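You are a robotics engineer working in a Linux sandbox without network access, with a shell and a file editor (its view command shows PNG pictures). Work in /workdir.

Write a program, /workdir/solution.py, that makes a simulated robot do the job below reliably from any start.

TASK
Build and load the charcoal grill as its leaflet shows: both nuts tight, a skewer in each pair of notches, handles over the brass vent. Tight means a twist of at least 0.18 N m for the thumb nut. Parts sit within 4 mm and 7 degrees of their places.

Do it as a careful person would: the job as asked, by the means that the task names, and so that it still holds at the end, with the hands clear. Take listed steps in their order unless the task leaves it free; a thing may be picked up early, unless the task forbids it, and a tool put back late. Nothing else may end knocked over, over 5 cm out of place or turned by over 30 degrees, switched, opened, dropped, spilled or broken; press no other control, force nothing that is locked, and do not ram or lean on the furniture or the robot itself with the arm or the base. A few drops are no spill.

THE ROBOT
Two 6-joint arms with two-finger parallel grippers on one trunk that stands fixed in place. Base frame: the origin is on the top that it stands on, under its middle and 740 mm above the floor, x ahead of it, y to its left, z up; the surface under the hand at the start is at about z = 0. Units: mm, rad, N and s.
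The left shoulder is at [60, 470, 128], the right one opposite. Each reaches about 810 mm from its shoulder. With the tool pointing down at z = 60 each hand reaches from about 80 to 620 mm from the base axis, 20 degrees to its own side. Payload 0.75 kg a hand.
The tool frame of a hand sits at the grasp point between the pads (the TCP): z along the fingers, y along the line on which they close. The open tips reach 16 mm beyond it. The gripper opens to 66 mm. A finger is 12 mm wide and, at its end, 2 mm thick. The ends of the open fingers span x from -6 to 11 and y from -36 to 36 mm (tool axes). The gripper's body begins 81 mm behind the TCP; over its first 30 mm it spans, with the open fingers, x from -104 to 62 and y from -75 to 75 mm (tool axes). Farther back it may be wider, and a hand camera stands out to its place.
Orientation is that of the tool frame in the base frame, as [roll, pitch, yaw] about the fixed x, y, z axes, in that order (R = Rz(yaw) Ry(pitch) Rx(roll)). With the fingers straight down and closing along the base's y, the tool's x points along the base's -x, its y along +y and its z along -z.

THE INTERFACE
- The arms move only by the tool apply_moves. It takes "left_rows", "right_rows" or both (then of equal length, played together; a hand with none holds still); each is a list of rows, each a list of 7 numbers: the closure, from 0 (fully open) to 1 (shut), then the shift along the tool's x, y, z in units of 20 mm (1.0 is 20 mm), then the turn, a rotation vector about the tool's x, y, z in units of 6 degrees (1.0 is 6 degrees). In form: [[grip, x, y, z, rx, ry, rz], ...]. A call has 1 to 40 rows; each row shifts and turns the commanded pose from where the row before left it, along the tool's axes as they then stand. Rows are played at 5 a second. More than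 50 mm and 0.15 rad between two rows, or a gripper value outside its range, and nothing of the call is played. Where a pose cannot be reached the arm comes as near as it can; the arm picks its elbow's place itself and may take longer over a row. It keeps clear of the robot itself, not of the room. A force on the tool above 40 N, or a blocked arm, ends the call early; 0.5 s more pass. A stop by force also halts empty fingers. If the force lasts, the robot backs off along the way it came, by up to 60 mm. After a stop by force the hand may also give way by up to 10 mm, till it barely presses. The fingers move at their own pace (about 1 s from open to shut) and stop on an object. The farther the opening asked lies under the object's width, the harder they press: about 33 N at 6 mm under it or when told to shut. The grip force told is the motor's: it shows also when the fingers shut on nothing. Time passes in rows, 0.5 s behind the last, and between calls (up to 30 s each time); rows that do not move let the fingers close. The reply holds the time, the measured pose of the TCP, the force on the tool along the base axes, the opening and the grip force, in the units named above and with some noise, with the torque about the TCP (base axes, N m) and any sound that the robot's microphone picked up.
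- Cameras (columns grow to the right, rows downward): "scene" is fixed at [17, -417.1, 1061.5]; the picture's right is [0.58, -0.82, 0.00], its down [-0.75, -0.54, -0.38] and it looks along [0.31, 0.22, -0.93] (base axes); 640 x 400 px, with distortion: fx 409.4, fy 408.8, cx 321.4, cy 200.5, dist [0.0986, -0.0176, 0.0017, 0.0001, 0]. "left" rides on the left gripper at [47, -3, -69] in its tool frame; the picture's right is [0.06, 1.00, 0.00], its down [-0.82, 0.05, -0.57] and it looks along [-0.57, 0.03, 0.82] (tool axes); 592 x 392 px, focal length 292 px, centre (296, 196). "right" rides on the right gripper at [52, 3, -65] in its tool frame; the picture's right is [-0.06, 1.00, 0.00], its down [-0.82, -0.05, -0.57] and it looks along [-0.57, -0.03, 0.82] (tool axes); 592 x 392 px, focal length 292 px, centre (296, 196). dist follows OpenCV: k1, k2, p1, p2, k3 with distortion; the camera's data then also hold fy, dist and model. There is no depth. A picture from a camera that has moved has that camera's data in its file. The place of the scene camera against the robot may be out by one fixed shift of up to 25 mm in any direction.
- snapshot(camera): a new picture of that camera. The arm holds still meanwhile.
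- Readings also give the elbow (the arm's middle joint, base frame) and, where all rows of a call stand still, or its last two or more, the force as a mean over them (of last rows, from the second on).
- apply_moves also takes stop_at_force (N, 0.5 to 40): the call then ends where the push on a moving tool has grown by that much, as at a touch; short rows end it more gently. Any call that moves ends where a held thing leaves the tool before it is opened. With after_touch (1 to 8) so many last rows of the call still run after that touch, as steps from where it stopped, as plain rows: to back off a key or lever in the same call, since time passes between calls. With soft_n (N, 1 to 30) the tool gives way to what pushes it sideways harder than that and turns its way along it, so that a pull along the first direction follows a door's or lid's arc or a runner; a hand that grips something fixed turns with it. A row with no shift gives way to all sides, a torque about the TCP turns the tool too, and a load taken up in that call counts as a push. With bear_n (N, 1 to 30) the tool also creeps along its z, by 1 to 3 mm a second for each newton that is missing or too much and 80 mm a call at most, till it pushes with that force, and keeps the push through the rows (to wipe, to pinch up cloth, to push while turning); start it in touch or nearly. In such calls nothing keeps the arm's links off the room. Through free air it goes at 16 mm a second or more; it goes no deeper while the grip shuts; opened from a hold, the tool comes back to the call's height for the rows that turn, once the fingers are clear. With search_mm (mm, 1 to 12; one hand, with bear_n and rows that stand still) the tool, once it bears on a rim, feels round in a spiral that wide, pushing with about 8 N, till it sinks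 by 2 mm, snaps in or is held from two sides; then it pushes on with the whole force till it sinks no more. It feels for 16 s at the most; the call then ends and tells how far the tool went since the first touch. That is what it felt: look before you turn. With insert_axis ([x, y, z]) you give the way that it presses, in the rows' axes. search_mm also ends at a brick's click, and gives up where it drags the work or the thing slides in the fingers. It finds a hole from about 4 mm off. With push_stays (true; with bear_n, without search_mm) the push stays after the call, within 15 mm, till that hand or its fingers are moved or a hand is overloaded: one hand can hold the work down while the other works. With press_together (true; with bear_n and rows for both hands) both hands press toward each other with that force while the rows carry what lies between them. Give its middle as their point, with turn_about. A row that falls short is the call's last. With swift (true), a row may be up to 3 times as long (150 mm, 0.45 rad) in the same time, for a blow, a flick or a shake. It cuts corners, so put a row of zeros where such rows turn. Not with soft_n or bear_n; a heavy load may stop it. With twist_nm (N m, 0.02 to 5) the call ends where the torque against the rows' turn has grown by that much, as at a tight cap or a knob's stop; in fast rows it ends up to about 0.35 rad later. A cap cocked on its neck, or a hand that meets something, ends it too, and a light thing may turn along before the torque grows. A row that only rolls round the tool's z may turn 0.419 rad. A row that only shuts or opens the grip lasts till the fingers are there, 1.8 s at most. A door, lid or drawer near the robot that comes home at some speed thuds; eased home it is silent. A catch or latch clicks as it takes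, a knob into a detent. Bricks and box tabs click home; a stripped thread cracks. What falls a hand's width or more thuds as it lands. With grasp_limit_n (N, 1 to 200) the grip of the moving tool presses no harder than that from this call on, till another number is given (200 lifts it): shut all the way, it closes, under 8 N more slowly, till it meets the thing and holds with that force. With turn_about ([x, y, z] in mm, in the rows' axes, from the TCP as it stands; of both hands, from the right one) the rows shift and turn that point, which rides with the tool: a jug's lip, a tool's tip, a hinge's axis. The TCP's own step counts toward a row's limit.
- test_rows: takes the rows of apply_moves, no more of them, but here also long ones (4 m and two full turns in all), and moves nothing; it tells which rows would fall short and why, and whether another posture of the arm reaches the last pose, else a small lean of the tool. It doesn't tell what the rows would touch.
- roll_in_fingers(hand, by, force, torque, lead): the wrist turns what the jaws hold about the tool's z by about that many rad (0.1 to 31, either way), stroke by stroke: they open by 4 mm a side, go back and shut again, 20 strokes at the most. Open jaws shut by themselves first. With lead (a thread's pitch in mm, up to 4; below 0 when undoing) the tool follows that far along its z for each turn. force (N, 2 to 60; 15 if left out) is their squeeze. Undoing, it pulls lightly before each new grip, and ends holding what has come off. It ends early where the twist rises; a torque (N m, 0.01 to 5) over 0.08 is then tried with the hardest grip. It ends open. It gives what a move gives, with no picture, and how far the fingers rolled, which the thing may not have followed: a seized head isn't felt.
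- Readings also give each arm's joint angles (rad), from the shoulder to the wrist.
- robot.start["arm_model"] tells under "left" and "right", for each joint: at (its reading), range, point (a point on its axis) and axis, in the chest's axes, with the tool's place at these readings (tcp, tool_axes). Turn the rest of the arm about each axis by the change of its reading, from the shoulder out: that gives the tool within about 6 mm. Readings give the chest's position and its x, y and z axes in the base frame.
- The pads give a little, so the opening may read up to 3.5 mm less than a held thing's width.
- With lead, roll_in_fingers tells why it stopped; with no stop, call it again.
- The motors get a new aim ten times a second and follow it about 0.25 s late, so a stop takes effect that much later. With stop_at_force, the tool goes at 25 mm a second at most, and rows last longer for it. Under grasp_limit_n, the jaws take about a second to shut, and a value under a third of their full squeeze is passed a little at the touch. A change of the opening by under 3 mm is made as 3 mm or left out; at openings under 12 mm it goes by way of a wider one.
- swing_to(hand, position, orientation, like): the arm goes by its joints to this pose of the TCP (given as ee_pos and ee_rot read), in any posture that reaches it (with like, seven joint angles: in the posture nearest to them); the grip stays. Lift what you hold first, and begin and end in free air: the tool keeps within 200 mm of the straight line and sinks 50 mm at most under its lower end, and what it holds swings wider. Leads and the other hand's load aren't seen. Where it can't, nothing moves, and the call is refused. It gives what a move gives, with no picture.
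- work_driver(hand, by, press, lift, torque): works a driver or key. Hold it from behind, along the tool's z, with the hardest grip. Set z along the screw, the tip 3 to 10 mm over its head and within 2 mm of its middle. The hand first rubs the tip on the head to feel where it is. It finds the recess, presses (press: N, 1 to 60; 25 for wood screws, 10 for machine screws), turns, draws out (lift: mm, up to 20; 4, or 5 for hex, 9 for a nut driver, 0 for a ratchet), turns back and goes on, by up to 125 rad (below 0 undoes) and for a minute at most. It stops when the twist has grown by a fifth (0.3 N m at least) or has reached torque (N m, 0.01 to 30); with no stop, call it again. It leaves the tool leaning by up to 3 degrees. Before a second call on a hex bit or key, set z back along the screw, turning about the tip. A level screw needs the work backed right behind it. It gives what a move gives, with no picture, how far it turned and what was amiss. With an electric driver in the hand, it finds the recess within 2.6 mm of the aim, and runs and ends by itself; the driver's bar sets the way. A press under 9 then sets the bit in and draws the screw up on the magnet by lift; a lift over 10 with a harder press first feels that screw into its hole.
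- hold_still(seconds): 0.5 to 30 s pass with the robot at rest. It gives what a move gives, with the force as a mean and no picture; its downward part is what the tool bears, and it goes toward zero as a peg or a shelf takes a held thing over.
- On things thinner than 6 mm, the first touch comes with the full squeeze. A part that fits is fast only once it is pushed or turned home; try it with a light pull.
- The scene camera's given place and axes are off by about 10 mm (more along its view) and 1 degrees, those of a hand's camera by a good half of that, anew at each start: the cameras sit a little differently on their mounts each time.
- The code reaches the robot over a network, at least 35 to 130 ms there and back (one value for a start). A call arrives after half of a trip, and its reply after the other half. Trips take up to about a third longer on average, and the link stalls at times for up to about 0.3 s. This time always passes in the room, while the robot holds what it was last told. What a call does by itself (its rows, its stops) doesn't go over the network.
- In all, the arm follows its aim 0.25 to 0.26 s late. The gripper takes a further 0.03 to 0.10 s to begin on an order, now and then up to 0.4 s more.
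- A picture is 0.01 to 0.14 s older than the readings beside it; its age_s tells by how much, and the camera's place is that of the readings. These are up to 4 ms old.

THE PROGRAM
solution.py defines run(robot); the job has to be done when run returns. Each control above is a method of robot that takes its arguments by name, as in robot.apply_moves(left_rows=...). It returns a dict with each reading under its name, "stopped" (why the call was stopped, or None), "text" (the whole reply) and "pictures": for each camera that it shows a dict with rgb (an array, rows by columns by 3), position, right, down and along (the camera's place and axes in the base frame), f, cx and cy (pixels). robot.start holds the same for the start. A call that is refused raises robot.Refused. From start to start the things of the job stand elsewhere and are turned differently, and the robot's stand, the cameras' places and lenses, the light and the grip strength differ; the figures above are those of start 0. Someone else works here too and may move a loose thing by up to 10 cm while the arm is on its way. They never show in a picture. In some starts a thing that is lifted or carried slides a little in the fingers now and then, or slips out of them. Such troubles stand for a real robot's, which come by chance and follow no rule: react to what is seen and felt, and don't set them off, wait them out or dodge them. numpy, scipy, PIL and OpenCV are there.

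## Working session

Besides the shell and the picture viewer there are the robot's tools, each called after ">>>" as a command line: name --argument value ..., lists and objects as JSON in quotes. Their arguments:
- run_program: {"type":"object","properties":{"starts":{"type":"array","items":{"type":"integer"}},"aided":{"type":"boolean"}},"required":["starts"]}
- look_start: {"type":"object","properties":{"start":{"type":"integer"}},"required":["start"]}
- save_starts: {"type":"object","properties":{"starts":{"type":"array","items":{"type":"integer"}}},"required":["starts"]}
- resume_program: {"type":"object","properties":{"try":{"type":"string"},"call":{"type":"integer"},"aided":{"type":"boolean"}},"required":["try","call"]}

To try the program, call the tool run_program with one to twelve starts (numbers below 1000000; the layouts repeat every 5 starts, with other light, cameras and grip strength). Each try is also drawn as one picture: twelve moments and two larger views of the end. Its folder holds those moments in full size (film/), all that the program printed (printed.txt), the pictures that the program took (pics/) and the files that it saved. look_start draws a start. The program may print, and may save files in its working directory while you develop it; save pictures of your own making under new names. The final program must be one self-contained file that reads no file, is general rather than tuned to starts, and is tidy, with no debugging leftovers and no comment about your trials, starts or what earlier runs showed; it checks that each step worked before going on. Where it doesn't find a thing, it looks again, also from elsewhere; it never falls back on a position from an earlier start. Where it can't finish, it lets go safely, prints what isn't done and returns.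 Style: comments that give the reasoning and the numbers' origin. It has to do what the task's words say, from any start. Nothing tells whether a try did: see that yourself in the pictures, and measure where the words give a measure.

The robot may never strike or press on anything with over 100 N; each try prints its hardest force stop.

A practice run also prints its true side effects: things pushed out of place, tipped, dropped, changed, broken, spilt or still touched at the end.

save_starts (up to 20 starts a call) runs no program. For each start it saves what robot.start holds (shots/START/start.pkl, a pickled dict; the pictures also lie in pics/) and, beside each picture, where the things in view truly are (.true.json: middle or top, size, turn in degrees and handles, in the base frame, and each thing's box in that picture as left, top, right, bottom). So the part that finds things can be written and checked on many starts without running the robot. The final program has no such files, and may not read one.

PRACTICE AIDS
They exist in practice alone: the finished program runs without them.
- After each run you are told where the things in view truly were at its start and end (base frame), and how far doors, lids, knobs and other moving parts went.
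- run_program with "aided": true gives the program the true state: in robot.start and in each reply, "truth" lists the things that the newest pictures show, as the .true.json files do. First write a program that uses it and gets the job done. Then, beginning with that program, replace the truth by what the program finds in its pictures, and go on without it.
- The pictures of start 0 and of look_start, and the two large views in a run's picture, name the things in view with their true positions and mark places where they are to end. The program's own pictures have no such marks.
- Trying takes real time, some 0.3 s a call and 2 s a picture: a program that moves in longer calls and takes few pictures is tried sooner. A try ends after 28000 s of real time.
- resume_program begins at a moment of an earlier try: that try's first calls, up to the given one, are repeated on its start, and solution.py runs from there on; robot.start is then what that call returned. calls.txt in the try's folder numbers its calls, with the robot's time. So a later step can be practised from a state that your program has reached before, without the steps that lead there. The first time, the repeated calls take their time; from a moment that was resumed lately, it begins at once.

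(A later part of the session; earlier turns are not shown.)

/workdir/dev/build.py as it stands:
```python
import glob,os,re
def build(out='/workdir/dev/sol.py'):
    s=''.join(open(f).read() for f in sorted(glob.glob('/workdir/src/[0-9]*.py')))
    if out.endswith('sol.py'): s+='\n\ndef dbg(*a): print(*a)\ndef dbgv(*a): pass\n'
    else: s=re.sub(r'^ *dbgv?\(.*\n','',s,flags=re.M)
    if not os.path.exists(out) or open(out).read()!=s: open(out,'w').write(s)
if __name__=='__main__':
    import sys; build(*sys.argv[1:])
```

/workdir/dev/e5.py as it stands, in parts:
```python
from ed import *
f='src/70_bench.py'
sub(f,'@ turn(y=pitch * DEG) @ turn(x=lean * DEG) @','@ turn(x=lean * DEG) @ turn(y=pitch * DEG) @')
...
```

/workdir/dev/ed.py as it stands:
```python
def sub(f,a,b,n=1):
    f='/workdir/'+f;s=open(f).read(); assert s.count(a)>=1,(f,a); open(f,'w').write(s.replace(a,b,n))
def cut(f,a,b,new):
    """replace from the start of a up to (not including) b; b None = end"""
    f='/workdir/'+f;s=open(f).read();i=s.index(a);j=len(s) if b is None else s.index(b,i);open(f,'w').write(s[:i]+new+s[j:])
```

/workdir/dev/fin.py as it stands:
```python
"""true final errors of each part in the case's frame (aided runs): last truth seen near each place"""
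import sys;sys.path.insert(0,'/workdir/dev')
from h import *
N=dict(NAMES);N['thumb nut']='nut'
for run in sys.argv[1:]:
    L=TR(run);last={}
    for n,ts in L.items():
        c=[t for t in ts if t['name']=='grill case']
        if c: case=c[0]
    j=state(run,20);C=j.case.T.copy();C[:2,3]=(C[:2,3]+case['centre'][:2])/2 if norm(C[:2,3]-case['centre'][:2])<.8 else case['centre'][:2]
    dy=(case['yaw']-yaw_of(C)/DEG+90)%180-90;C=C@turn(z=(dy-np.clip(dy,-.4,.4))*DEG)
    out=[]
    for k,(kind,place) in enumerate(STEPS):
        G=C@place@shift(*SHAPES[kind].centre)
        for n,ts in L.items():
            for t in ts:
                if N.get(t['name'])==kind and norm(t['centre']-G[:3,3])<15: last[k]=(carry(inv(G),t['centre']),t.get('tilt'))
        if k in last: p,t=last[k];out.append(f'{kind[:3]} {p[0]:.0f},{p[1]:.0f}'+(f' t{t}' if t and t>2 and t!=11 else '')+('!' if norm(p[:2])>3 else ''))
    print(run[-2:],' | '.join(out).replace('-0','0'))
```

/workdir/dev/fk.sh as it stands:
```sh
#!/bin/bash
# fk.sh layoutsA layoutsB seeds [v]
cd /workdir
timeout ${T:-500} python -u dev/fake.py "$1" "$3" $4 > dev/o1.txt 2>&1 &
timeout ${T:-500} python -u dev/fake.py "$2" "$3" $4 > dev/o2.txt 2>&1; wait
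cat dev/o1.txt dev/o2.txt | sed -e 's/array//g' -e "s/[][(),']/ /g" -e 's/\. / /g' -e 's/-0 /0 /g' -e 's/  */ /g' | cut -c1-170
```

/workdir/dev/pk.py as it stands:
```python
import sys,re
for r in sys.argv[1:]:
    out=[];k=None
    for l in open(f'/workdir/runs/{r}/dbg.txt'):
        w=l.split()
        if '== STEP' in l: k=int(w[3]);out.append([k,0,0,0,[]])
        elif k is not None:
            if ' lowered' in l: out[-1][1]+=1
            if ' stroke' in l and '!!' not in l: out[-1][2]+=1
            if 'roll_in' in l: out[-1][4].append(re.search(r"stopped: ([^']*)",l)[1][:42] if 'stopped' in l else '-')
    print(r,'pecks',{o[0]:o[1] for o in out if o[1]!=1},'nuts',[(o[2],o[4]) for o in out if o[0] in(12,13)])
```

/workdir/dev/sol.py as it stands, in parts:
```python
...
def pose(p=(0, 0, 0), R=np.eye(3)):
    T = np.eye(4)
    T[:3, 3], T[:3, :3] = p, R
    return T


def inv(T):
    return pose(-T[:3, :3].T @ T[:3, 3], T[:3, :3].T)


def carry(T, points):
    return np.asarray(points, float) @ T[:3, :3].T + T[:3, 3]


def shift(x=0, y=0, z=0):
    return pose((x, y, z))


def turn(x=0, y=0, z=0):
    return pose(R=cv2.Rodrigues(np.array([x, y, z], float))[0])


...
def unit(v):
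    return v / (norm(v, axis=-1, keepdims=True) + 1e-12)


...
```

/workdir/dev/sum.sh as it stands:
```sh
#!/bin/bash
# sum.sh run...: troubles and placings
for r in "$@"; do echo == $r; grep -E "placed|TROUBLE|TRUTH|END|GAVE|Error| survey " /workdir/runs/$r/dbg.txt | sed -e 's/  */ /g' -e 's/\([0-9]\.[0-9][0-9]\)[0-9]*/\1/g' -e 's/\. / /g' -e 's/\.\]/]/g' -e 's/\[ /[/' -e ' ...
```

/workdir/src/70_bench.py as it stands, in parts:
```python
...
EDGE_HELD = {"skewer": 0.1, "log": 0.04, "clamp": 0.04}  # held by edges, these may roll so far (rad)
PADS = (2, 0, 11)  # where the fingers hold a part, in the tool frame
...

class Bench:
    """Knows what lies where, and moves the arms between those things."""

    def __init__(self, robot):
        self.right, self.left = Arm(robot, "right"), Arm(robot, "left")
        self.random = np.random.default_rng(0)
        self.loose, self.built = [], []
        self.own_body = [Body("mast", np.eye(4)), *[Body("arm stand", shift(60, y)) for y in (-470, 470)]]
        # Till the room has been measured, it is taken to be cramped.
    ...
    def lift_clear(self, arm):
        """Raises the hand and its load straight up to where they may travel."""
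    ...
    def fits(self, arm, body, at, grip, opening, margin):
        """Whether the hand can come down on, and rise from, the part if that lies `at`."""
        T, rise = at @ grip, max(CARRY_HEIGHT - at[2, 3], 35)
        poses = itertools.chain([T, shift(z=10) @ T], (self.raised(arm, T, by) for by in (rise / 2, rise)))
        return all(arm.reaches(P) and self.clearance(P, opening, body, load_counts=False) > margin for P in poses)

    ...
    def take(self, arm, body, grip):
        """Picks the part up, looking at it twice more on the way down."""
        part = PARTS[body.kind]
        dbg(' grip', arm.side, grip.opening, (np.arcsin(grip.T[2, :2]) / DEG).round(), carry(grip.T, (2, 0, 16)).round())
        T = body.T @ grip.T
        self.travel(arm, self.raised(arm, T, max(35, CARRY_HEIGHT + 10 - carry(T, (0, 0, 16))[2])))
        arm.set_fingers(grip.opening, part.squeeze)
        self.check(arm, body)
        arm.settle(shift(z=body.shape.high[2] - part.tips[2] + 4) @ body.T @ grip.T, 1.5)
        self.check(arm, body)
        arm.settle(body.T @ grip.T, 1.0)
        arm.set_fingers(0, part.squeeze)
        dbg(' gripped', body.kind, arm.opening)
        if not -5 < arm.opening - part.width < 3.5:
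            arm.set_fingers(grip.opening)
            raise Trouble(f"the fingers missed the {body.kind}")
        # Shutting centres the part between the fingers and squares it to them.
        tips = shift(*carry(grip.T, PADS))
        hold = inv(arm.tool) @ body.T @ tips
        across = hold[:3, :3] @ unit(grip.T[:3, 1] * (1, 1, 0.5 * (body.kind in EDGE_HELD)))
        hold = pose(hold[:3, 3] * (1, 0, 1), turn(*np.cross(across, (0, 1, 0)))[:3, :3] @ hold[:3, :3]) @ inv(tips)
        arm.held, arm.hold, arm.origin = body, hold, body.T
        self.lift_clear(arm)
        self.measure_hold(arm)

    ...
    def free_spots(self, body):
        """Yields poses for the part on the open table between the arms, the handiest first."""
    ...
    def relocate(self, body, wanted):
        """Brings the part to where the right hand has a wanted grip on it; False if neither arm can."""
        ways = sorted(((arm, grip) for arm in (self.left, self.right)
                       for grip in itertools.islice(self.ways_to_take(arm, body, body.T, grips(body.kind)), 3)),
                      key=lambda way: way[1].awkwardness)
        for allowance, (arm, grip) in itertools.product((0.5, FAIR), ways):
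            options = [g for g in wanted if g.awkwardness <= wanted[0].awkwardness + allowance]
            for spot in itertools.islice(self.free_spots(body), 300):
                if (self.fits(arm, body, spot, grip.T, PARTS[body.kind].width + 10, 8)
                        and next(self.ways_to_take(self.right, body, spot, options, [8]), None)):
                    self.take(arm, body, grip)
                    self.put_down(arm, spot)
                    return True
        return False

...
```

```bash
cd /workdir && ALL=1 dev/sum.sh 050_start44; python dev/fin.py 050_start44; python dev/pk.py 050_start44 | cut -c1-100; grep ' grip ' runs/050_start44/dbg.txt | sed -e 's/  */ /g' | tr '\n' ';'; cat dev/fake.py; cat dev/o2.txt
```

```text
== 050_start44
526 TROUBLE the log was hemmed in
561 placed log [1.8 0.3 1.3 3.9 0.5 0.1] 0.77
614 placed clamp [0.3 1.7 0.2 -0.8 -0.3 -0.8] 0.82
675 placed clamp [-0.7 0.1 0.2 -0.5 0 0.1] 0.75
917 placed rest [0.1 0.3 0.1 -3.6 0.2 -0.1] 0.85
967 placed rest [-0.8 0 0.1 0.4 0.3 0.1] 0.93
998 placed skewer [-0.5 0.4 0.2 9.9 -0.1 0.3] 0.82
1013 TROUBLE a skewer was not where it had been
1046 placed skewer [-0.6 -0.3 -0.1 9.4 0 0.2] 0.80
1074 placed skewer [-1 -0.1 -0.4 -10.7 0.1 0.9] 0.81
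1103 placed skewer [-2 -0.4 -0.4 -10.9 -0 0.7] 0.87
1109 == END t 2404.4 real 1232
44 lon 0,-1 | lon 1,0 | lon 0,0 | lon 1,0 | sho -1,0 | sho -1,0 | gra 0,0 | log 0,0 | log 0,0 | log -2,0 t180 | cla 0,0 | cla 0,0 | res -1,-1 | res 1,0 | ske 0,1
050_start44 pecks {11: 2, 14: 2} nuts [(7, ['-', '-', '-', 'the twist at the wrist rose to the torqu
506 grip right 34 [-0. 0.] [0. 0. 2.];532 grip right 50 [-0. 0.] [-10. 0. 8.];561 grip left 66 [-0. 0.] [0. 0. 4.];579 grip right 66 [15. 0.] [0. 0. 4.];614 grip left 66 [-0. 0.] [0. 0. 4.];632 grip right 66 [7. 0.] [0. 0. 4.];675 grip right 46 [15. 0.] [0. 0. 3.];786 grip right 46 [-0. 0.] [0. 0. 3.];878 grip right 34 [15. 0.] [0. 0. 3.];917 grip right 34 [-0. 12.] [0. 0. 6.];934 grip right 34 [-0. 0.] [0. 0. 2.];967 grip right 22 [15. -3.] [-80. 0. 5.];998 grip right 22 [-0. 9.] [-80. 0. 5.];1018 grip right 22 [15. -6.] [-80. 0. 5.];1046 grip right 22 [-0. 0.] [-80. 0. 5.];1074 grip right 22 [ -0. -15.] [-80. 0. 5.];"""Planning check with a perfect robot and no pictures."""
from h import *
import traceback,copy
W=pickle.load(open('/workdir/dev/worlds.pkl','rb'))
class Fake:
    class Refused(Exception): pass
    def __init__(s):
        s.start=pickle.load(open('/workdir/shots/0/start.pkl','rb'));s.T={h:reading(s.start,h) for h in('left','right')};s.o={'left':66,'right':66};s.rows=0;s.kind=None
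    def reply(s):
        o=dict(stopped=None,text='')
        for h in s.T:
            o[h+'_ee_pos']=s.T[h][:3,3];o[h+'_ee_rot']=Rotation.from_matrix(s.T[h][:3,:3]).as_euler('xyz');o[h+'_opening']=s.o[h];o[h+"_joint angles"]=[0]*7;o[h+'_ft_force']=o[h+'_wrist_torque']=[0,0,0]
        return o
    def apply_moves(s,**kw):
        for h in s.T:
            for r in kw.get(h+'_rows',[]):
                s.T[h]=s.T[h]@step(np.r_[np.array(r[1:4])*20,np.array(r[4:])*6*DEG]);s.rows+=1
                s.o[h]=PARTS[s.kind].width-.7 if r[0]==1 else 66*(1-r[0])
        s.rows+=3
        return s.reply()
    def swing_to(s,hand,position,orientation,like=None):
        s.T[hand]=pose(position,Rotation.from_euler('xyz',orientation).as_matrix());return s.reply()
class V:
    T=np.eye(4)
    def visible(s,*a): return []
Arm.lag=lambda s,q,w:np.zeros(6);Arm.look=lambda s:V()
sol.fit=lambda *a,**k:0;sol.support=lambda *a:(1,100)
LOG=[];sol.dbg=lambda *a:LOG.append(a)
def make(st,seed=0):
    w=copy.deepcopy(W[st]);r=Fake();job=Job(r);rng=np.random.default_rng(seed)
    job.loose=[Body(*b) for b in w['B']];job.room=[Body(*b) for b in w['room']]
    if len(job.loose)<21: job.loose.append(Body('skewer',shift(y=-47)@min((b.T for b in job.loose if b.kind=='skewer'),key=lambda T:T[1,3])))
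    for a in(job.left,job.right):
        a.calibration.errors=w['C'][a.side].errors if not seed else W[20+seed%5]['C'][a.side].errors*rng.choice([-1,1],24)
    job.right.elbow_room=-carry(inv(job.room[-1].T)@job.right.calibration.shoulder,job.right.calibration.errors[6:9])[0]
    job.right.elbow_room=float(os.environ.get("ROOM",np.clip(ELBOW_ROOM,job.right.elbow_room-15,job.right.elbow_room)))
    job.case=job.loose.pop(0);job.built.append(job.case)
    if seed:
        for _ in range(3):
            b=job.loose[rng.integers(20)]
            for _ in range(50):
                a=rng.uniform(0,7);d=rng.uniform(30,100);T=shift(d*np.cos(a),d*np.sin(a))@b.T@turn(z=rng.uniform(-.3,.3))
                if all(gap(b.shape,T,o)>10 for o in job.things+job.room+job.own_body if o is not b) and b.kind!='skewer': b.T=T;break
    return r,job
def go(st,seed,verbose=False):
    r,job=make(st,seed);out=[]
    for k,(kind,place) in enumerate(STEPS):
        r.kind=kind;t=time.process_time();n=r.rows;LOG.clear()
        try: job.install(kind,place);e=''
        except Exception as x:
            e=repr(x)
            if not isinstance(x,Trouble): e=traceback.format_exc()[-300:]
            b=job.left.held or job.right.held or next(b for b in job.loose if b.kind==kind);e+=str(b.T[:3,3].round())
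            job.loose.remove(b);job.built.append(b);b.T=job.case.T@place
            for a in(job.left,job.right): a.held=None;a.swing([job.rest_posture(a)])
        if verbose or e or time.process_time()-t>15: print(st,seed,k,kind,'cpu',round(time.process_time()-t,1),'s',(r.rows-n)//5,[l[1:] for l in LOG if l[0] in(' spot',' grip')],e)
if __name__=='__main__':
    Job.tighten=lambda s,arm,b:setattr(b,"T",shift(z=-6)@b.T) or True
    for seed in eval(sys.argv[2]):
        for st in eval(sys.argv[1]): go(st,seed,len(sys.argv)>3)
```

```bash
cd /workdir/dev && cat > e6.py <<'EOF'
from ed import *
f='src/70_bench.py'
cut(f,'''        # Shutting centres the part''','''        self.lift_clear(arm)
        self.measure_hold''','''        arm.held, arm.origin = body, body.T
        arm.hold = squared(body.kind, grip, inv(arm.tool) @ body.T)
''')
sub(f,'''class Bench:''','''def squared(kind, grip, hold):
    """A part's pose in the tool frame once the fingers have centred it and squared it to their pads."""
    pads = shift(*carry(grip.T, PADS))
    across = hold[:3, :3] @ unit(grip.T[:3, 1] * (1, 1, 0.5 * (kind in EDGE_HELD)))
    return shift(*(hold @ pads)[:3, 3] * (1, 0, 1)) @ turn(*np.cross(across, (0, 1, 0))) @ pose(R=hold[:3, :3]) @ inv(pads)


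class Bench:''')
sub(f,'''            for spot in itertools.islice(self.free_spots(body), 300):
                if (self.fits(arm, body, spot, grip.T, ''','''            carrying = inv(squared(body.kind, grip, inv(grip.T)))
            for spot in itertools.islice(self.free_spots(body), 300):
                if (self.fits(arm, body, spot, carrying, ''')
sub('dev/fake.py','elbow_room-15','elbow_room-12')
EOF
python e6.py && python build.py && cd .. && T=560 dev/fk.sh "[20,21,22]" "[23,24]" "[0,1,2,3]" | tail -30; grep -e ' nut ' -e stroke runs/050_start44/dbg.txt | sed -e 's/  */ /g' -e 's/\([0-9]\.[0-9]\)[0-9]*/\1/g' | cut -c1-90 | sed -n 5,26p
```

```text
20 0 14 rest cpu 22.0 s 73 right 22 -14 18 -76 0 7 200 80 0 right 34 0 0 0 0 2 
20 2 9 log cpu 4.4 s 4 Trouble no hand gets a grip on the log 575 -44 0 
20 2 14 rest cpu 22.6 s 73 right 22 -14 18 -76 0 7 200 80 0 right 34 0 0 0 0 2 
22 2 9 log cpu 4.3 s 7 Trouble no hand gets a grip on the log 583 -20 0 
20 3 14 rest cpu 20.8 s 73 right 22 -14 18 -76 0 7 200 80 0 right 34 0 0 0 0 2 
23 2 9 log cpu 4.8 s 4 Trouble no hand gets a grip on the log 588 -98 0 
685 hold nut [-0. 0. 0. 0. 0. 0.] 0.9 0.8 24.5
688 hold nut [ 0. 0. 0. 0. -0. 0.] 0.7 0.8 24.5
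690 hold nut [ 0. 0. 0. 0. -0. -0.] 0.7 0.8 24.5
693 hold nut [ 0. -0. 0. -0. -0. -0.] 0.7 0.8 24.5
697 nut [125.4 0.5 103.6] 6.2 0 (0.9, 72)
704 stroke 2.6 25.5 [ 1.4 1.6 14.6] False
708 stroke 2.6 24.2 [ 1.1 1.1 14.3] False
712 stroke 2.6 24.2 [ 1.1 0.8 14.5] False
715 nut [125.3 0.3 101.3] 3.9 0 (0.9, 84)
722 stroke 1.9 25.2 [ 1.3 1.3 14.2] True
725 !! roll_in_fingers ['fingers rolled: 2.0', 'strokes: 2']
728 nut [125.3 0.5 100. ] 2.6 0 (0.9, 79)
736 stroke 0.9 25.0 [ 1.5 0.9 14.9] True
739 !! roll_in_fingers ['fingers rolled: 2.0', 'strokes: 2']
742 nut [125.3 0.6 99.2] 1.8 0 (0.9, 80)
750 stroke 0.6 24.8 [ 1. 0.9 15.1] True
753 !! roll_in_fingers ['fingers rolled: 2.0', 'strokes: 2']
756 nut [125.3 0.9 98.1] 0.7 0 (1.0, 80)
764 stroke -0.7 25.2 [ 1.1 -1. 18.2] True
767 !! roll_in_fingers ['fingers rolled: 0.6', 'strokes: 2', 'stopped: the twist at the wr
770 nut [125.5 0.9 97.8] 0.4 1 (0.9, 74)
777 !! roll_in_fingers ['fingers rolled: 0.1', 'strokes: 2', 'stopped: the twist at the wr
```

>>> run_program --starts '[39,45,46,47,48,49,50,51,52,53,54,59]' --aided true

```text
start 39: the program ran to its end; ended at 2307 s after 1085 calls; force stops 1, the hardest at 40 N; side effects: none; picture: runs/051_start39/film.png
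truly, at the start (base frame, mm): grill case middle [271.0, -159.0, 53.0], turned -98.0 degrees; long firebrick middle [287.0, 47.0, 39.0], turned -21.0 degrees; long firebrick middle [170.0, 137.0, 39.0], turned -10.0 degrees; long firebrick middle [423.0, 56.0, 39.0], turned 1.0 degrees; long firebrick middle [419.0, 111.0, 39.0], turned -6.0 degrees; short firebrick middle [306.0, 122.0, 39.0], turned -12.0 degrees; short firebrick middle [483.0, 150.0, 39.0], turned -2.0 degrees; fire grate middle [509.0, -459.0, 9.0], turned -58.0 degrees; charcoal log middle [491.0, -27.0, 13.0], turned 10.0 degrees; charcoal log middle [492.0, -137.0, 13.0], turned -2.0 degrees; charcoal log middle [486.0, -267.0, 13.0], turned -9.0 degrees; brick clamp middle [306.0, 261.0, 14.0], turned -108.0 degrees; brick clamp middle [522.0, 247.0, 14.0], turned -108.0 degrees; skewer rest middle [399.0, -93.0, 10.0], turned -89.0 degrees; skewer rest middle [440.0, -94.0, 10.0], turned -91.0 degrees; tuna skewer middle [299.0, -405.0, 15.0], turned -92.0 degrees
truly, at the end (base frame, mm): grill case middle [271.0, -159.0, 53.0], turned -98.0 degrees; long firebrick middle [315.0, -220.0, 55.0], turned -98.0 degrees; long firebrick middle [330.0, -113.0, 55.0], turned -98.0 degrees; long firebrick middle [211.0, -206.0, 55.0], turned 82.0 degrees; long firebrick middle [226.0, -98.0, 55.0], turned -98.0 degrees; short firebrick middle [257.0, -256.0, 55.0], turned 172.0 degrees; fire grate middle [270.0, -160.0, 49.0], turned 82.0 degrees; charcoal log middle [271.0, -159.0, 60.0], turned 82.0 degrees; charcoal log middle [279.0, -107.0, 60.0], turned -98.0 degrees; charcoal log middle [266.0, -214.0, 60.0], turned -98.0 degrees; brick clamp middle [256.0, -267.0, 95.0], turned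 -95.0 degrees; brick clamp middle [286.0, -51.0, 95.0], turned 79.0 degrees; skewer rest middle [323.0, -166.0, 107.0], turned -98.0 degrees; skewer rest middle [216.0, -152.0, 107.0], turned -98.0 degrees; tuna skewer middle [265.0, -96.0, 110.0], turned -98.0 degrees; tuna skewer middle [259.0, -137.0, 110.0], turned -98.0 degrees
Trouble: the grill is not to be seen.
Trouble: a nut was not where it had been.

start 45: the program ran to its end; ended at 3790 s after 1712 calls; force stops 0; side effects: none; picture: runs/051_start45/film.png
truly, at the start (base frame, mm): grill case middle [248.0, -140.0, 53.0], turned -90.0 degrees; long firebrick middle [273.0, 31.0, 39.0], turned 4.0 degrees; long firebrick middle [275.0, 89.0, 39.0], turned -18.0 degrees; long firebrick middle [412.0, 37.0, 39.0], turned -14.0 degrees; long firebrick middle [407.0, 101.0, 39.0], turned -6.0 degrees; short firebrick middle [211.0, 144.0, 39.0], turned 6.0 degrees; short firebrick middle [367.0, 154.0, 39.0], turned -2.0 degrees; fire grate middle [491.0, -469.0, 9.0], turned -76.0 degrees; charcoal log middle [483.0, -41.0, 13.0], turned 0.0 degrees; charcoal log middle [383.0, -89.0, 13.0], turned -1.0 degrees; charcoal log middle [482.0, -241.0, 13.0], turned 0.0 degrees; brick clamp middle [262.0, 220.0, 14.0], turned -80.0 degrees; brick clamp middle [425.0, 244.0, 14.0], turned -118.0 degrees; skewer rest middle [339.0, -194.0, 10.0], turned -91.0 degrees; skewer rest middle [437.0, -115.0, 10.0], turned -94.0 degrees; tuna skewer middle [254.0, -392.0, 15.0], turned -65.0 degrees
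truly, at the end (base frame, mm): grill case middle [247.0, -140.0, 53.0], turned -90.0 degrees; long firebrick middle [301.0, -194.0, 55.0], turned 90.0 degrees; long firebrick middle [301.0, -86.0, 55.0], turned -90.0 degrees; long firebrick middle [194.0, -194.0, 55.0], turned 90.0 degrees; long firebrick middle [195.0, -85.0, 55.0], turned -90.0 degrees; short firebrick middle [248.0, -237.0, 55.0], turned -180.0 degrees; fire grate middle [248.0, -140.0, 49.0], turned -90.0 degrees; charcoal log middle [247.0, -140.0, 60.0], turned -90.0 degrees; charcoal log middle [247.0, -193.0, 60.0], turned -90.0 degrees; charcoal log middle [249.0, -85.0, 60.0], turned 90.0 degrees; brick clamp middle [247.0, -249.0, 95.0], turned -90.0 degrees; brick clamp middle [249.0, -30.0, 95.0], turned 90.0 degrees; skewer rest middle [349.0, -200.0, 7.0], turned -86.0 degrees; skewer rest middle [302.0, -140.0, 107.0], turned -90.0 degrees; tuna skewer middle [254.0, -392.0, 15.0], turned -65.0 degrees; tuna skewer middle [274.0, -433.0, 15.0], turned -65.0 degrees
Trouble: a long brick was not where it had been.
Trouble: a long brick slipped out of the fingers.
Trouble: a log slipped out of the fingers.
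Trouble: a nut slipped out of the fingers.
Trouble: a rest slipped out of the fingers.
Trouble: no hand gets a grip on the rest.
Trouble: no hand gets a grip on the rest.
Trouble: no hand gets a grip on the rest.
Trouble: no hand gets a grip on the rest.
Trouble: no hand gets a grip on the rest.
Trouble: no hand gets a grip on the rest.
Trouble: no hand gets a grip on the rest.
Trouble: no hand gets a grip on the rest.

start 46: the program ran to its end; ended at 2041 s after 992 calls; force stops 0; side effects: none; picture: runs/051_start46/film.png
truly, at the start (base frame, mm): grill case middle [286.0, -145.0, 53.0], turned -78.0 degrees; long firebrick middle [182.0, 18.0, 39.0], turned 6.0 degrees; long firebrick middle [187.0, 81.0, 39.0], turned -29.0 degrees; long firebrick middle [460.0, 85.0, 39.0], turned -5.0 degrees; long firebrick middle [365.0, 133.0, 39.0], turned 1.0 degrees; short firebrick middle [159.0, 186.0, 39.0], turned 18.0 degrees; short firebrick middle [437.0, 221.0, 39.0], turned -21.0 degrees; fire grate middle [527.0, -400.0, 9.0], turned -82.0 degrees; charcoal log middle [496.0, 6.0, 13.0], turned 5.0 degrees; charcoal log middle [504.0, -94.0, 13.0], turned 5.0 degrees; charcoal log middle [515.0, -245.0, 13.0], turned 20.0 degrees; brick clamp middle [172.0, 288.0, 14.0], turned -65.0 degrees; brick clamp middle [382.0, 326.0, 14.0], turned -87.0 degrees; skewer rest middle [401.0, -82.0, 10.0], turned -79.0 degrees; skewer rest middle [458.0, -57.0, 10.0], turned -88.0 degrees; tuna skewer middle [350.0, -379.0, 15.0], turned -85.0 degrees
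truly, at the end (base frame, mm): grill case middle [286.0, -145.0, 53.0], turned -78.0 degrees; long firebrick middle [348.0, -188.0, 55.0], turned 102.0 degrees; long firebrick middle [327.0, -82.0, 55.0], turned -78.0 degrees; long firebrick middle [223.0, -103.0, 55.0], turned -78.0 degrees; long firebrick middle [245.0, -209.0, 55.0], turned 101.0 degrees; short firebrick middle [305.0, -241.0, 55.0], turned 12.0 degrees; fire grate middle [285.0, -145.0, 49.0], turned -78.0 degrees; charcoal log middle [286.0, -144.0, 60.0], turned 102.0 degrees; charcoal log middle [274.0, -92.0, 60.0], turned -78.0 degrees; charcoal log middle [296.0, -199.0, 60.0], turned -78.0 degrees; brick clamp middle [307.0, -252.0, 95.0], turned -78.0 degrees; brick clamp middle [264.0, -38.0, 95.0], turned 102.0 degrees; skewer rest middle [339.0, -134.0, 107.0], turned -79.0 degrees; skewer rest middle [233.0, -155.0, 107.0], turned -79.0 degrees; tuna skewer middle [258.0, -87.0, 110.0], turned -79.0 degrees; tuna skewer middle [266.0, -127.0, 110.0], turned -79.0 degrees
Trouble: a log slipped out of the fingers.
Trouble: a clamp was not where it had been.

start 47: the program ran to its end; ended at 3094 s after 1302 calls; force stops 0; side effects: none; picture: runs/051_start47/film.png
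truly, at the start (base frame, mm): grill case middle [270.0, -140.0, 53.0], turned -98.0 degrees; long firebrick middle [256.0, 42.0, 39.0], turned 2.0 degrees; long firebrick middle [233.0, 103.0, 39.0], turned -13.0 degrees; long firebrick middle [447.0, 46.0, 39.0], turned 1.0 degrees; long firebrick middle [407.0, 100.0, 39.0], turned -6.0 degrees; short firebrick middle [231.0, 153.0, 39.0], turned -11.0 degrees; short firebrick middle [346.0, 173.0, 39.0], turned -23.0 degrees; fire grate middle [459.0, -471.0, 9.0], turned -86.0 degrees; charcoal log middle [497.0, -20.0, 13.0], turned 13.0 degrees; charcoal log middle [484.0, -153.0, 13.0], turned 9.0 degrees; charcoal log middle [489.0, -242.0, 13.0], turned -12.0 degrees; brick clamp middle [194.0, 246.0, 14.0], turned -117.0 degrees; brick clamp middle [589.0, 129.0, 14.0], turned -58.0 degrees; skewer rest middle [382.0, -159.0, 10.0], turned -97.0 degrees; skewer rest middle [437.0, -166.0, 10.0], turned -90.0 degrees; tuna skewer middle [276.0, -363.0, 15.0], turned -89.0 degrees
truly, at the end (base frame, mm): grill case middle [270.0, -140.0, 53.0], turned -98.0 degrees; long firebrick middle [315.0, -200.0, 55.0], turned 82.0 degrees; long firebrick middle [188.0, 46.0, 9.0], turned 37.0 degrees; long firebrick middle [330.0, -93.0, 55.0], turned 82.0 degrees; long firebrick middle [177.0, -4.0, 57.0], turned 29.0 degrees; short firebrick middle [231.0, 153.0, 39.0], turned -11.0 degrees; fire grate middle [459.0, -471.0, 9.0], turned -86.0 degrees; charcoal log middle [497.0, -20.0, 13.0], turned 13.0 degrees; charcoal log middle [484.0, -153.0, 13.0], turned 9.0 degrees; charcoal log middle [489.0, -242.0, 13.0], turned -12.0 degrees; brick clamp middle [194.0, 246.0, 14.0], turned -117.0 degrees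; brick clamp middle [589.0, 129.0, 14.0], turned -58.0 degrees; skewer rest middle [382.0, -159.0, 10.0], turned -97.0 degrees; skewer rest middle [437.0, -166.0, 10.0], turned -90.0 degrees; tuna skewer middle [276.0, -363.0, 15.0], turned -89.0 degrees; tuna skewer middle [276.0, -408.0, 15.0], turned -89.0 degrees
Trouble: a long brick slipped out of the fingers.
Trouble: a long brick was not where it had been.
Trouble: a long brick was not where it had been.
Trouble: a long brick was not where it had been.
Trouble: a long brick was not where it had been.
Trouble: a long brick was not where it had been.
Trouble: a long brick was not where it had been.
Trouble: no hand gets a grip on the long brick.
Trouble: no hand gets a grip on the long brick.
Trouble: no hand gets a grip on the long brick.
Trouble: no hand gets a grip on the long brick.
Trouble: no hand gets a grip on the long brick.

start 48: the program ran to its end; ended at 2079 s after 978 calls; force stops 0; side effects: none; picture: runs/051_start48/film.png
truly, at the start (base frame, mm): grill case middle [259.0, -138.0, 53.0], turned -72.0 degrees; long firebrick middle [181.0, 43.0, 39.0], turned -3.0 degrees; long firebrick middle [207.0, 135.0, 39.0], turned -1.0 degrees; long firebrick middle [419.0, 71.0, 39.0], turned 5.0 degrees; long firebrick middle [367.0, 128.0, 39.0], turned 7.0 degrees; short firebrick middle [281.0, 189.0, 39.0], turned -3.0 degrees; short firebrick middle [393.0, 193.0, 39.0], turned 5.0 degrees; fire grate middle [533.0, -399.0, 9.0], turned -97.0 degrees; charcoal log middle [491.0, -8.0, 13.0], turned 1.0 degrees; charcoal log middle [494.0, -96.0, 13.0], turned 5.0 degrees; charcoal log middle [507.0, -181.0, 13.0], turned 9.0 degrees; brick clamp middle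 [273.0, 251.0, 14.0], turned -81.0 degrees; brick clamp middle [457.0, 278.0, 14.0], turned -108.0 degrees; skewer rest middle [382.0, -73.0, 10.0], turned -85.0 degrees; skewer rest middle [448.0, -97.0, 10.0], turned -80.0 degrees; tuna skewer middle [347.0, -354.0, 15.0], turned -101.0 degrees
truly, at the end (base frame, mm): grill case middle [259.0, -138.0, 53.0], turned -72.0 degrees; long firebrick middle [326.0, -172.0, 55.0], turned -71.0 degrees; long firebrick middle [292.0, -70.0, 55.0], turned 108.0 degrees; long firebrick middle [226.0, -206.0, 55.0], turned 108.0 degrees; long firebrick middle [192.0, -103.0, 55.0], turned 108.0 degrees; short firebrick middle [291.0, -231.0, 55.0], turned -162.0 degrees; short firebrick middle [228.0, -46.0, 55.0], turned 18.0 degrees; fire grate middle [258.0, -139.0, 49.0], turned 109.0 degrees; charcoal log middle [259.0, -139.0, 60.0], turned 108.0 degrees; charcoal log middle [242.0, -87.0, 60.0], turned -71.0 degrees; charcoal log middle [277.0, -190.0, 60.0], turned -71.0 degrees; brick clamp middle [293.0, -242.0, 95.0], turned -71.0 degrees; brick clamp middle [225.0, -34.0, 95.0], turned 108.0 degrees; skewer rest middle [311.0, -121.0, 107.0], turned -72.0 degrees; skewer rest middle [208.0, -155.0, 107.0], turned -72.0 degrees; tuna skewer middle [226.0, -84.0, 110.0], turned -72.0 degrees
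Trouble: the long brick does not sit in its place.

start 49: the program ran to its end; ended at 2196 s after 997 calls; force stops 0; side effects: none; picture: runs/051_start49/film.png
truly, at the start (base frame, mm): grill case middle [271.0, -159.0, 53.0], turned -98.0 degrees; long firebrick middle [287.0, 47.0, 39.0], turned -21.0 degrees; long firebrick middle [170.0, 137.0, 39.0], turned -10.0 degrees; long firebrick middle [423.0, 56.0, 39.0], turned 1.0 degrees; long firebrick middle [419.0, 111.0, 39.0], turned -6.0 degrees; short firebrick middle [306.0, 122.0, 39.0], turned -12.0 degrees; short firebrick middle [483.0, 150.0, 39.0], turned -2.0 degrees; fire grate middle [509.0, -459.0, 9.0], turned -58.0 degrees; charcoal log middle [491.0, -27.0, 13.0], turned 10.0 degrees; charcoal log middle [492.0, -137.0, 13.0], turned -2.0 degrees; charcoal log middle [486.0, -267.0, 13.0], turned -9.0 degrees; brick clamp middle [306.0, 261.0, 14.0], turned -108.0 degrees; brick clamp middle [522.0, 247.0, 14.0], turned -108.0 degrees; skewer rest middle [399.0, -93.0, 10.0], turned -89.0 degrees; skewer rest middle [440.0, -94.0, 10.0], turned -91.0 degrees; tuna skewer middle [299.0, -405.0, 15.0], turned -92.0 degrees
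truly, at the end (base frame, mm): grill case middle [271.0, -159.0, 53.0], turned -98.0 degrees; long firebrick middle [315.0, -220.0, 55.0], turned -98.0 degrees; long firebrick middle [331.0, -113.0, 55.0], turned -98.0 degrees; long firebrick middle [211.0, -205.0, 55.0], turned 82.0 degrees; long firebrick middle [226.0, -98.0, 55.0], turned -98.0 degrees; short firebrick middle [256.0, -256.0, 55.0], turned 172.0 degrees; fire grate middle [271.0, -159.0, 49.0], turned 82.0 degrees; charcoal log middle [271.0, -159.0, 60.0], turned 81.0 degrees; charcoal log middle [278.0, -105.0, 60.0], turned -98.0 degrees; charcoal log middle [265.0, -214.0, 60.0], turned -99.0 degrees; brick clamp middle [255.0, -267.0, 96.0], turned -94.0 degrees; brick clamp middle [287.0, -51.0, 95.0], turned 82.0 degrees; skewer rest middle [324.0, -165.0, 107.0], turned -99.0 degrees; skewer rest middle [216.0, -153.0, 107.0], turned -99.0 degrees; tuna skewer middle [264.0, -96.0, 110.0], turned -97.0 degrees; tuna skewer middle [258.0, -137.0, 110.0], turned -97.0 degrees

start 50: the program ran to its end; ended at 2030 s after 963 calls; force stops 0; side effects: none; picture: runs/051_start50/film.png
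truly, at the start (base frame, mm): grill case middle [248.0, -140.0, 53.0], turned -90.0 degrees; long firebrick middle [273.0, 31.0, 39.0], turned 4.0 degrees; long firebrick middle [275.0, 89.0, 39.0], turned -18.0 degrees; long firebrick middle [412.0, 37.0, 39.0], turned -14.0 degrees; long firebrick middle [407.0, 101.0, 39.0], turned -6.0 degrees; short firebrick middle [211.0, 144.0, 39.0], turned 6.0 degrees; short firebrick middle [367.0, 154.0, 39.0], turned -2.0 degrees; fire grate middle [491.0, -469.0, 9.0], turned -76.0 degrees; charcoal log middle [483.0, -41.0, 13.0], turned 0.0 degrees; charcoal log middle [383.0, -89.0, 13.0], turned -1.0 degrees; charcoal log middle [482.0, -241.0, 13.0], turned 0.0 degrees; brick clamp middle [262.0, 220.0, 14.0], turned -80.0 degrees; brick clamp middle [425.0, 244.0, 14.0], turned -118.0 degrees; skewer rest middle [339.0, -194.0, 10.0], turned -91.0 degrees; skewer rest middle [437.0, -115.0, 10.0], turned -94.0 degrees; tuna skewer middle [254.0, -392.0, 15.0], turned -65.0 degrees
truly, at the end (base frame, mm): grill case middle [247.0, -140.0, 53.0], turned -90.0 degrees; long firebrick middle [300.0, -194.0, 55.0], turned 90.0 degrees; long firebrick middle [301.0, -86.0, 55.0], turned -90.0 degrees; long firebrick middle [194.0, -194.0, 55.0], turned -90.0 degrees; long firebrick middle [194.0, -86.0, 55.0], turned -90.0 degrees; short firebrick middle [246.0, -42.0, 55.0], turned 0.0 degrees; fire grate middle [248.0, -141.0, 49.0], turned -90.0 degrees; charcoal log middle [247.0, -140.0, 60.0], turned -90.0 degrees; charcoal log middle [251.0, -195.0, 60.0], turned -90.0 degrees; charcoal log middle [248.0, -86.0, 60.0], turned -90.0 degrees; brick clamp middle [248.0, -249.0, 95.0], turned -90.0 degrees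; brick clamp middle [247.0, -30.0, 95.0], turned 89.0 degrees; skewer rest middle [301.0, -141.0, 107.0], turned 90.0 degrees; skewer rest middle [193.0, -141.0, 107.0], turned -89.0 degrees; tuna skewer middle [233.0, -77.0, 110.0], turned -90.0 degrees; tuna skewer middle [233.0, -119.0, 110.0], turned -89.0 degrees

start 51: the program ran to its end; ended at 1979 s after 951 calls; force stops 0; side effects: none; picture: runs/051_start51/film.png
truly, at the start (base frame, mm): grill case middle [286.0, -145.0, 53.0], turned -78.0 degrees; long firebrick middle [182.0, 18.0, 39.0], turned 6.0 degrees; long firebrick middle [187.0, 81.0, 39.0], turned -29.0 degrees; long firebrick middle [460.0, 85.0, 39.0], turned -5.0 degrees; long firebrick middle [365.0, 133.0, 39.0], turned 1.0 degrees; short firebrick middle [159.0, 186.0, 39.0], turned 18.0 degrees; short firebrick middle [437.0, 221.0, 39.0], turned -21.0 degrees; fire grate middle [527.0, -399.0, 9.0], turned -82.0 degrees; charcoal log middle [496.0, 6.0, 13.0], turned 5.0 degrees; charcoal log middle [504.0, -94.0, 13.0], turned 5.0 degrees; charcoal log middle [515.0, -245.0, 13.0], turned 20.0 degrees; brick clamp middle [172.0, 288.0, 14.0], turned -65.0 degrees; brick clamp middle [382.0, 326.0, 14.0], turned -87.0 degrees; skewer rest middle [401.0, -82.0, 10.0], turned -79.0 degrees; skewer rest middle [458.0, -57.0, 10.0], turned -88.0 degrees; tuna skewer middle [350.0, -379.0, 15.0], turned -85.0 degrees
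truly, at the end (base frame, mm): grill case middle [286.0, -145.0, 53.0], turned -78.0 degrees; long firebrick middle [349.0, -187.0, 55.0], turned 102.0 degrees; long firebrick middle [326.0, -81.0, 55.0], turned -78.0 degrees; long firebrick middle [223.0, -103.0, 55.0], turned -78.0 degrees; long firebrick middle [245.0, -210.0, 55.0], turned 102.0 degrees; short firebrick middle [265.0, -50.0, 55.0], turned -168.0 degrees; brick clamp middle [308.0, -252.0, 95.0], turned -77.0 degrees; brick clamp middle [264.0, -39.0, 95.0], turned 102.0 degrees; skewer rest middle [339.0, -134.0, 107.0], turned -78.0 degrees; skewer rest middle [234.0, -157.0, 107.0], turned -78.0 degrees; tuna skewer middle [259.0, -88.0, 110.0], turned -78.0 degrees; tuna skewer middle [265.0, -129.0, 110.0], turned -78.0 degrees; tuna skewer middle [276.0, -169.0, 110.0], turned -78.0 degrees; tuna skewer middle [283.0, -210.0, 110.0], turned -78.0 degrees; thumb nut middle [311.0, -268.0, 105.0], turned 18.0 degrees; thumb nut middle [260.0, -23.0, 105.0], turned -117.0 degrees

start 52: the program ran to its end; ended at 4195 s after 2186 calls; force stops 0; side effects: none; picture: runs/051_start52/film.png
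truly, at the start (base frame, mm): grill case middle [270.0, -140.0, 53.0], turned -98.0 degrees; long firebrick middle [256.0, 42.0, 39.0], turned 2.0 degrees; long firebrick middle [233.0, 103.0, 39.0], turned -13.0 degrees; long firebrick middle [447.0, 46.0, 39.0], turned 1.0 degrees; long firebrick middle [407.0, 100.0, 39.0], turned -6.0 degrees; short firebrick middle [231.0, 153.0, 39.0], turned -11.0 degrees; short firebrick middle [346.0, 173.0, 39.0], turned -23.0 degrees; fire grate middle [459.0, -471.0, 9.0], turned -86.0 degrees; charcoal log middle [497.0, -20.0, 13.0], turned 13.0 degrees; charcoal log middle [484.0, -153.0, 13.0], turned 9.0 degrees; charcoal log middle [489.0, -242.0, 13.0], turned -12.0 degrees; brick clamp middle [194.0, 246.0, 14.0], turned -117.0 degrees; brick clamp middle [589.0, 129.0, 14.0], turned -58.0 degrees; skewer rest middle [382.0, -159.0, 10.0], turned -97.0 degrees; skewer rest middle [437.0, -166.0, 10.0], turned -90.0 degrees; tuna skewer middle [276.0, -363.0, 15.0], turned -89.0 degrees
truly, at the end (base frame, mm): grill case middle [270.0, -140.0, 53.0], turned -98.0 degrees; long firebrick middle [316.0, -200.0, 55.0], turned 82.0 degrees; long firebrick middle [330.0, -93.0, 55.0], turned -98.0 degrees; long firebrick middle [210.0, -186.0, 55.0], turned 82.0 degrees; long firebrick middle [225.0, -79.0, 55.0], turned -98.0 degrees; short firebrick middle [258.0, -236.0, 55.0], turned 172.0 degrees; short firebrick middle [283.0, -42.0, 55.0], turned 173.0 degrees; fire grate middle [272.0, -140.0, 49.0], turned 83.0 degrees; charcoal log middle [271.0, -139.0, 60.0], turned 82.0 degrees; charcoal log middle [278.0, -85.0, 60.0], turned -97.0 degrees; charcoal log middle [262.0, -194.0, 60.0], turned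 -97.0 degrees; brick clamp middle [168.0, -96.0, 57.0], turned 52.0 degrees; brick clamp middle [167.0, 21.0, 14.0], turned 0.0 degrees; skewer rest middle [382.0, -159.0, 10.0], turned -97.0 degrees; skewer rest middle [437.0, -166.0, 10.0], turned -90.0 degrees; tuna skewer middle [276.0, -363.0, 15.0], turned -89.0 degrees
Trouble: the long brick meets something on its way in.
Trouble: a grate was not where it had been.
Trouble: a clamp slipped out of the fingers.
Trouble: the clamp does not go in.
Trouble: the clamp does not go in.
Trouble: the clamp does not go in.
Trouble: the clamp does not go in.
Trouble: the clamp does not lie right in the fingers.
Trouble: the clamp does not go in.
Trouble: the clamp does not go in.

start 53: the program ran to its end; ended at 2083 s after 1032 calls; force stops 0; side effects: none; picture: runs/051_start53/film.png
truly, at the start (base frame, mm): grill case middle [259.0, -138.0, 53.0], turned -72.0 degrees; long firebrick middle [181.0, 43.0, 39.0], turned -3.0 degrees; long firebrick middle [207.0, 135.0, 39.0], turned -1.0 degrees; long firebrick middle [419.0, 71.0, 39.0], turned 5.0 degrees; long firebrick middle [367.0, 128.0, 39.0], turned 7.0 degrees; short firebrick middle [281.0, 189.0, 39.0], turned -3.0 degrees; short firebrick middle [393.0, 193.0, 39.0], turned 5.0 degrees; fire grate middle [533.0, -399.0, 9.0], turned -97.0 degrees; charcoal log middle [492.0, -8.0, 13.0], turned 1.0 degrees; charcoal log middle [495.0, -95.0, 13.0], turned 5.0 degrees; charcoal log middle [507.0, -181.0, 13.0], turned 9.0 degrees; brick clamp middle [273.0, 251.0, 14.0], turned -81.0 degrees; brick clamp middle [457.0, 278.0, 14.0], turned -108.0 degrees; skewer rest middle [382.0, -73.0, 10.0], turned -85.0 degrees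; skewer rest middle [448.0, -96.0, 10.0], turned -80.0 degrees; tuna skewer middle [347.0, -354.0, 15.0], turned -101.0 degrees
truly, at the end (base frame, mm): grill case middle [259.0, -138.0, 53.0], turned -72.0 degrees; long firebrick middle [326.0, -173.0, 55.0], turned -72.0 degrees; long firebrick middle [292.0, -72.0, 55.0], turned -72.0 degrees; long firebrick middle [225.0, -205.0, 55.0], turned 109.0 degrees; long firebrick middle [192.0, -103.0, 55.0], turned 108.0 degrees; short firebrick middle [290.0, -231.0, 55.0], turned -162.0 degrees; short firebrick middle [227.0, -46.0, 55.0], turned 18.0 degrees; fire grate middle [259.0, -139.0, 49.0], turned 108.0 degrees; charcoal log middle [258.0, -139.0, 60.0], turned -72.0 degrees; charcoal log middle [243.0, -87.0, 60.0], turned -71.0 degrees; charcoal log middle [279.0, -189.0, 60.0], turned -72.0 degrees; brick clamp middle [293.0, -243.0, 95.0], turned -72.0 degrees; brick clamp middle [225.0, -35.0, 95.0], turned 105.0 degrees; skewer rest middle [310.0, -123.0, 107.0], turned -71.0 degrees; skewer rest middle [208.0, -156.0, 107.0], turned -72.0 degrees; tuna skewer middle [225.0, -84.0, 110.0], turned -72.0 degrees
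Trouble: the long brick meets something on its way in.
Trouble: the right arm was stopped in row 3 (right hand): the arm was blocked (upper arm on something outside); the commanded pose is now the measured one.
A log sits a little off its place, where the fingers can't get at it.
Trouble: a nut slipped out of the fingers.

start 54: the program ran to its end; ended at 2180 s after 1028 calls; force stops 0; side effects: none; picture: runs/051_start54/film.png
truly, at the start (base frame, mm): grill case middle [271.0, -159.0, 53.0], turned -98.0 degrees; long firebrick middle [287.0, 47.0, 39.0], turned -21.0 degrees; long firebrick middle [170.0, 137.0, 39.0], turned -10.0 degrees; long firebrick middle [423.0, 56.0, 39.0], turned 1.0 degrees; long firebrick middle [419.0, 111.0, 39.0], turned -6.0 degrees; short firebrick middle [306.0, 122.0, 39.0], turned -12.0 degrees; short firebrick middle [483.0, 150.0, 39.0], turned -2.0 degrees; fire grate middle [509.0, -459.0, 9.0], turned -58.0 degrees; charcoal log middle [491.0, -27.0, 13.0], turned 10.0 degrees; charcoal log middle [492.0, -137.0, 13.0], turned -2.0 degrees; charcoal log middle [486.0, -267.0, 13.0], turned -9.0 degrees; brick clamp middle [306.0, 261.0, 14.0], turned -108.0 degrees; brick clamp middle [522.0, 247.0, 14.0], turned -108.0 degrees; skewer rest middle [399.0, -93.0, 10.0], turned -89.0 degrees; skewer rest middle [440.0, -94.0, 10.0], turned -91.0 degrees; tuna skewer middle [299.0, -405.0, 15.0], turned -92.0 degrees
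truly, at the end (base frame, mm): grill case middle [271.0, -159.0, 53.0], turned -98.0 degrees; long firebrick middle [314.0, -219.0, 55.0], turned -98.0 degrees; long firebrick middle [330.0, -113.0, 55.0], turned -98.0 degrees; long firebrick middle [210.0, -205.0, 55.0], turned 82.0 degrees; long firebrick middle [226.0, -98.0, 55.0], turned -98.0 degrees; short firebrick middle [255.0, -255.0, 55.0], turned 172.0 degrees; short firebrick middle [284.0, -62.0, 55.0], turned -8.0 degrees; fire grate middle [271.0, -159.0, 49.0], turned 82.0 degrees; charcoal log middle [270.0, -159.0, 60.0], turned 81.0 degrees; charcoal log middle [279.0, -105.0, 60.0], turned -98.0 degrees; charcoal log middle [265.0, -213.0, 60.0], turned -99.0 degrees; brick clamp middle [254.0, -267.0, 95.0], turned -96.0 degrees; brick clamp middle [286.0, -51.0, 95.0], turned 81.0 degrees; skewer rest middle [323.0, -166.0, 107.0], turned -99.0 degrees; skewer rest middle [217.0, -151.0, 107.0], turned -99.0 degrees; tuna skewer middle [264.0, -95.0, 110.0], turned -99.0 degrees

start 59: the program ran to its end; ended at 2296 s after 1040 calls; force stops 0; side effects: none; picture: runs/051_start59/film.png
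truly, at the start (base frame, mm): grill case middle [271.0, -159.0, 53.0], turned -98.0 degrees; long firebrick middle [287.0, 47.0, 39.0], turned -21.0 degrees; long firebrick middle [170.0, 137.0, 39.0], turned -10.0 degrees; long firebrick middle [423.0, 56.0, 39.0], turned 1.0 degrees; long firebrick middle [419.0, 111.0, 39.0], turned -6.0 degrees; short firebrick middle [306.0, 122.0, 39.0], turned -12.0 degrees; short firebrick middle [483.0, 150.0, 39.0], turned -2.0 degrees; fire grate middle [509.0, -459.0, 9.0], turned -58.0 degrees; charcoal log middle [491.0, -27.0, 13.0], turned 10.0 degrees; charcoal log middle [492.0, -137.0, 13.0], turned -2.0 degrees; charcoal log middle [486.0, -267.0, 13.0], turned -9.0 degrees; brick clamp middle [306.0, 261.0, 14.0], turned -108.0 degrees; brick clamp middle [522.0, 247.0, 14.0], turned -108.0 degrees; skewer rest middle [399.0, -93.0, 10.0], turned -89.0 degrees; skewer rest middle [440.0, -94.0, 10.0], turned -91.0 degrees; tuna skewer middle [299.0, -405.0, 15.0], turned -92.0 degrees
truly, at the end (base frame, mm): grill case middle [271.0, -159.0, 53.0], turned -98.0 degrees; long firebrick middle [314.0, -219.0, 55.0], turned -98.0 degrees; long firebrick middle [331.0, -113.0, 55.0], turned -98.0 degrees; long firebrick middle [210.0, -204.0, 55.0], turned 82.0 degrees; long firebrick middle [227.0, -97.0, 55.0], turned -98.0 degrees; short firebrick middle [255.0, -254.0, 55.0], turned 172.0 degrees; short firebrick middle [285.0, -61.0, 55.0], turned -9.0 degrees; fire grate middle [271.0, -158.0, 49.0], turned 81.0 degrees; charcoal log middle [270.0, -159.0, 60.0], turned 81.0 degrees; charcoal log middle [278.0, -106.0, 60.0], turned -99.0 degrees; charcoal log middle [264.0, -213.0, 60.0], turned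 -99.0 degrees; brick clamp middle [254.0, -266.0, 95.0], turned -96.0 degrees; brick clamp middle [286.0, -51.0, 95.0], turned 82.0 degrees; skewer rest middle [324.0, -166.0, 107.0], turned -99.0 degrees; skewer rest middle [216.0, -151.0, 107.0], turned -99.0 degrees; tuna skewer middle [265.0, -94.0, 110.0], turned -99.0 degrees
```

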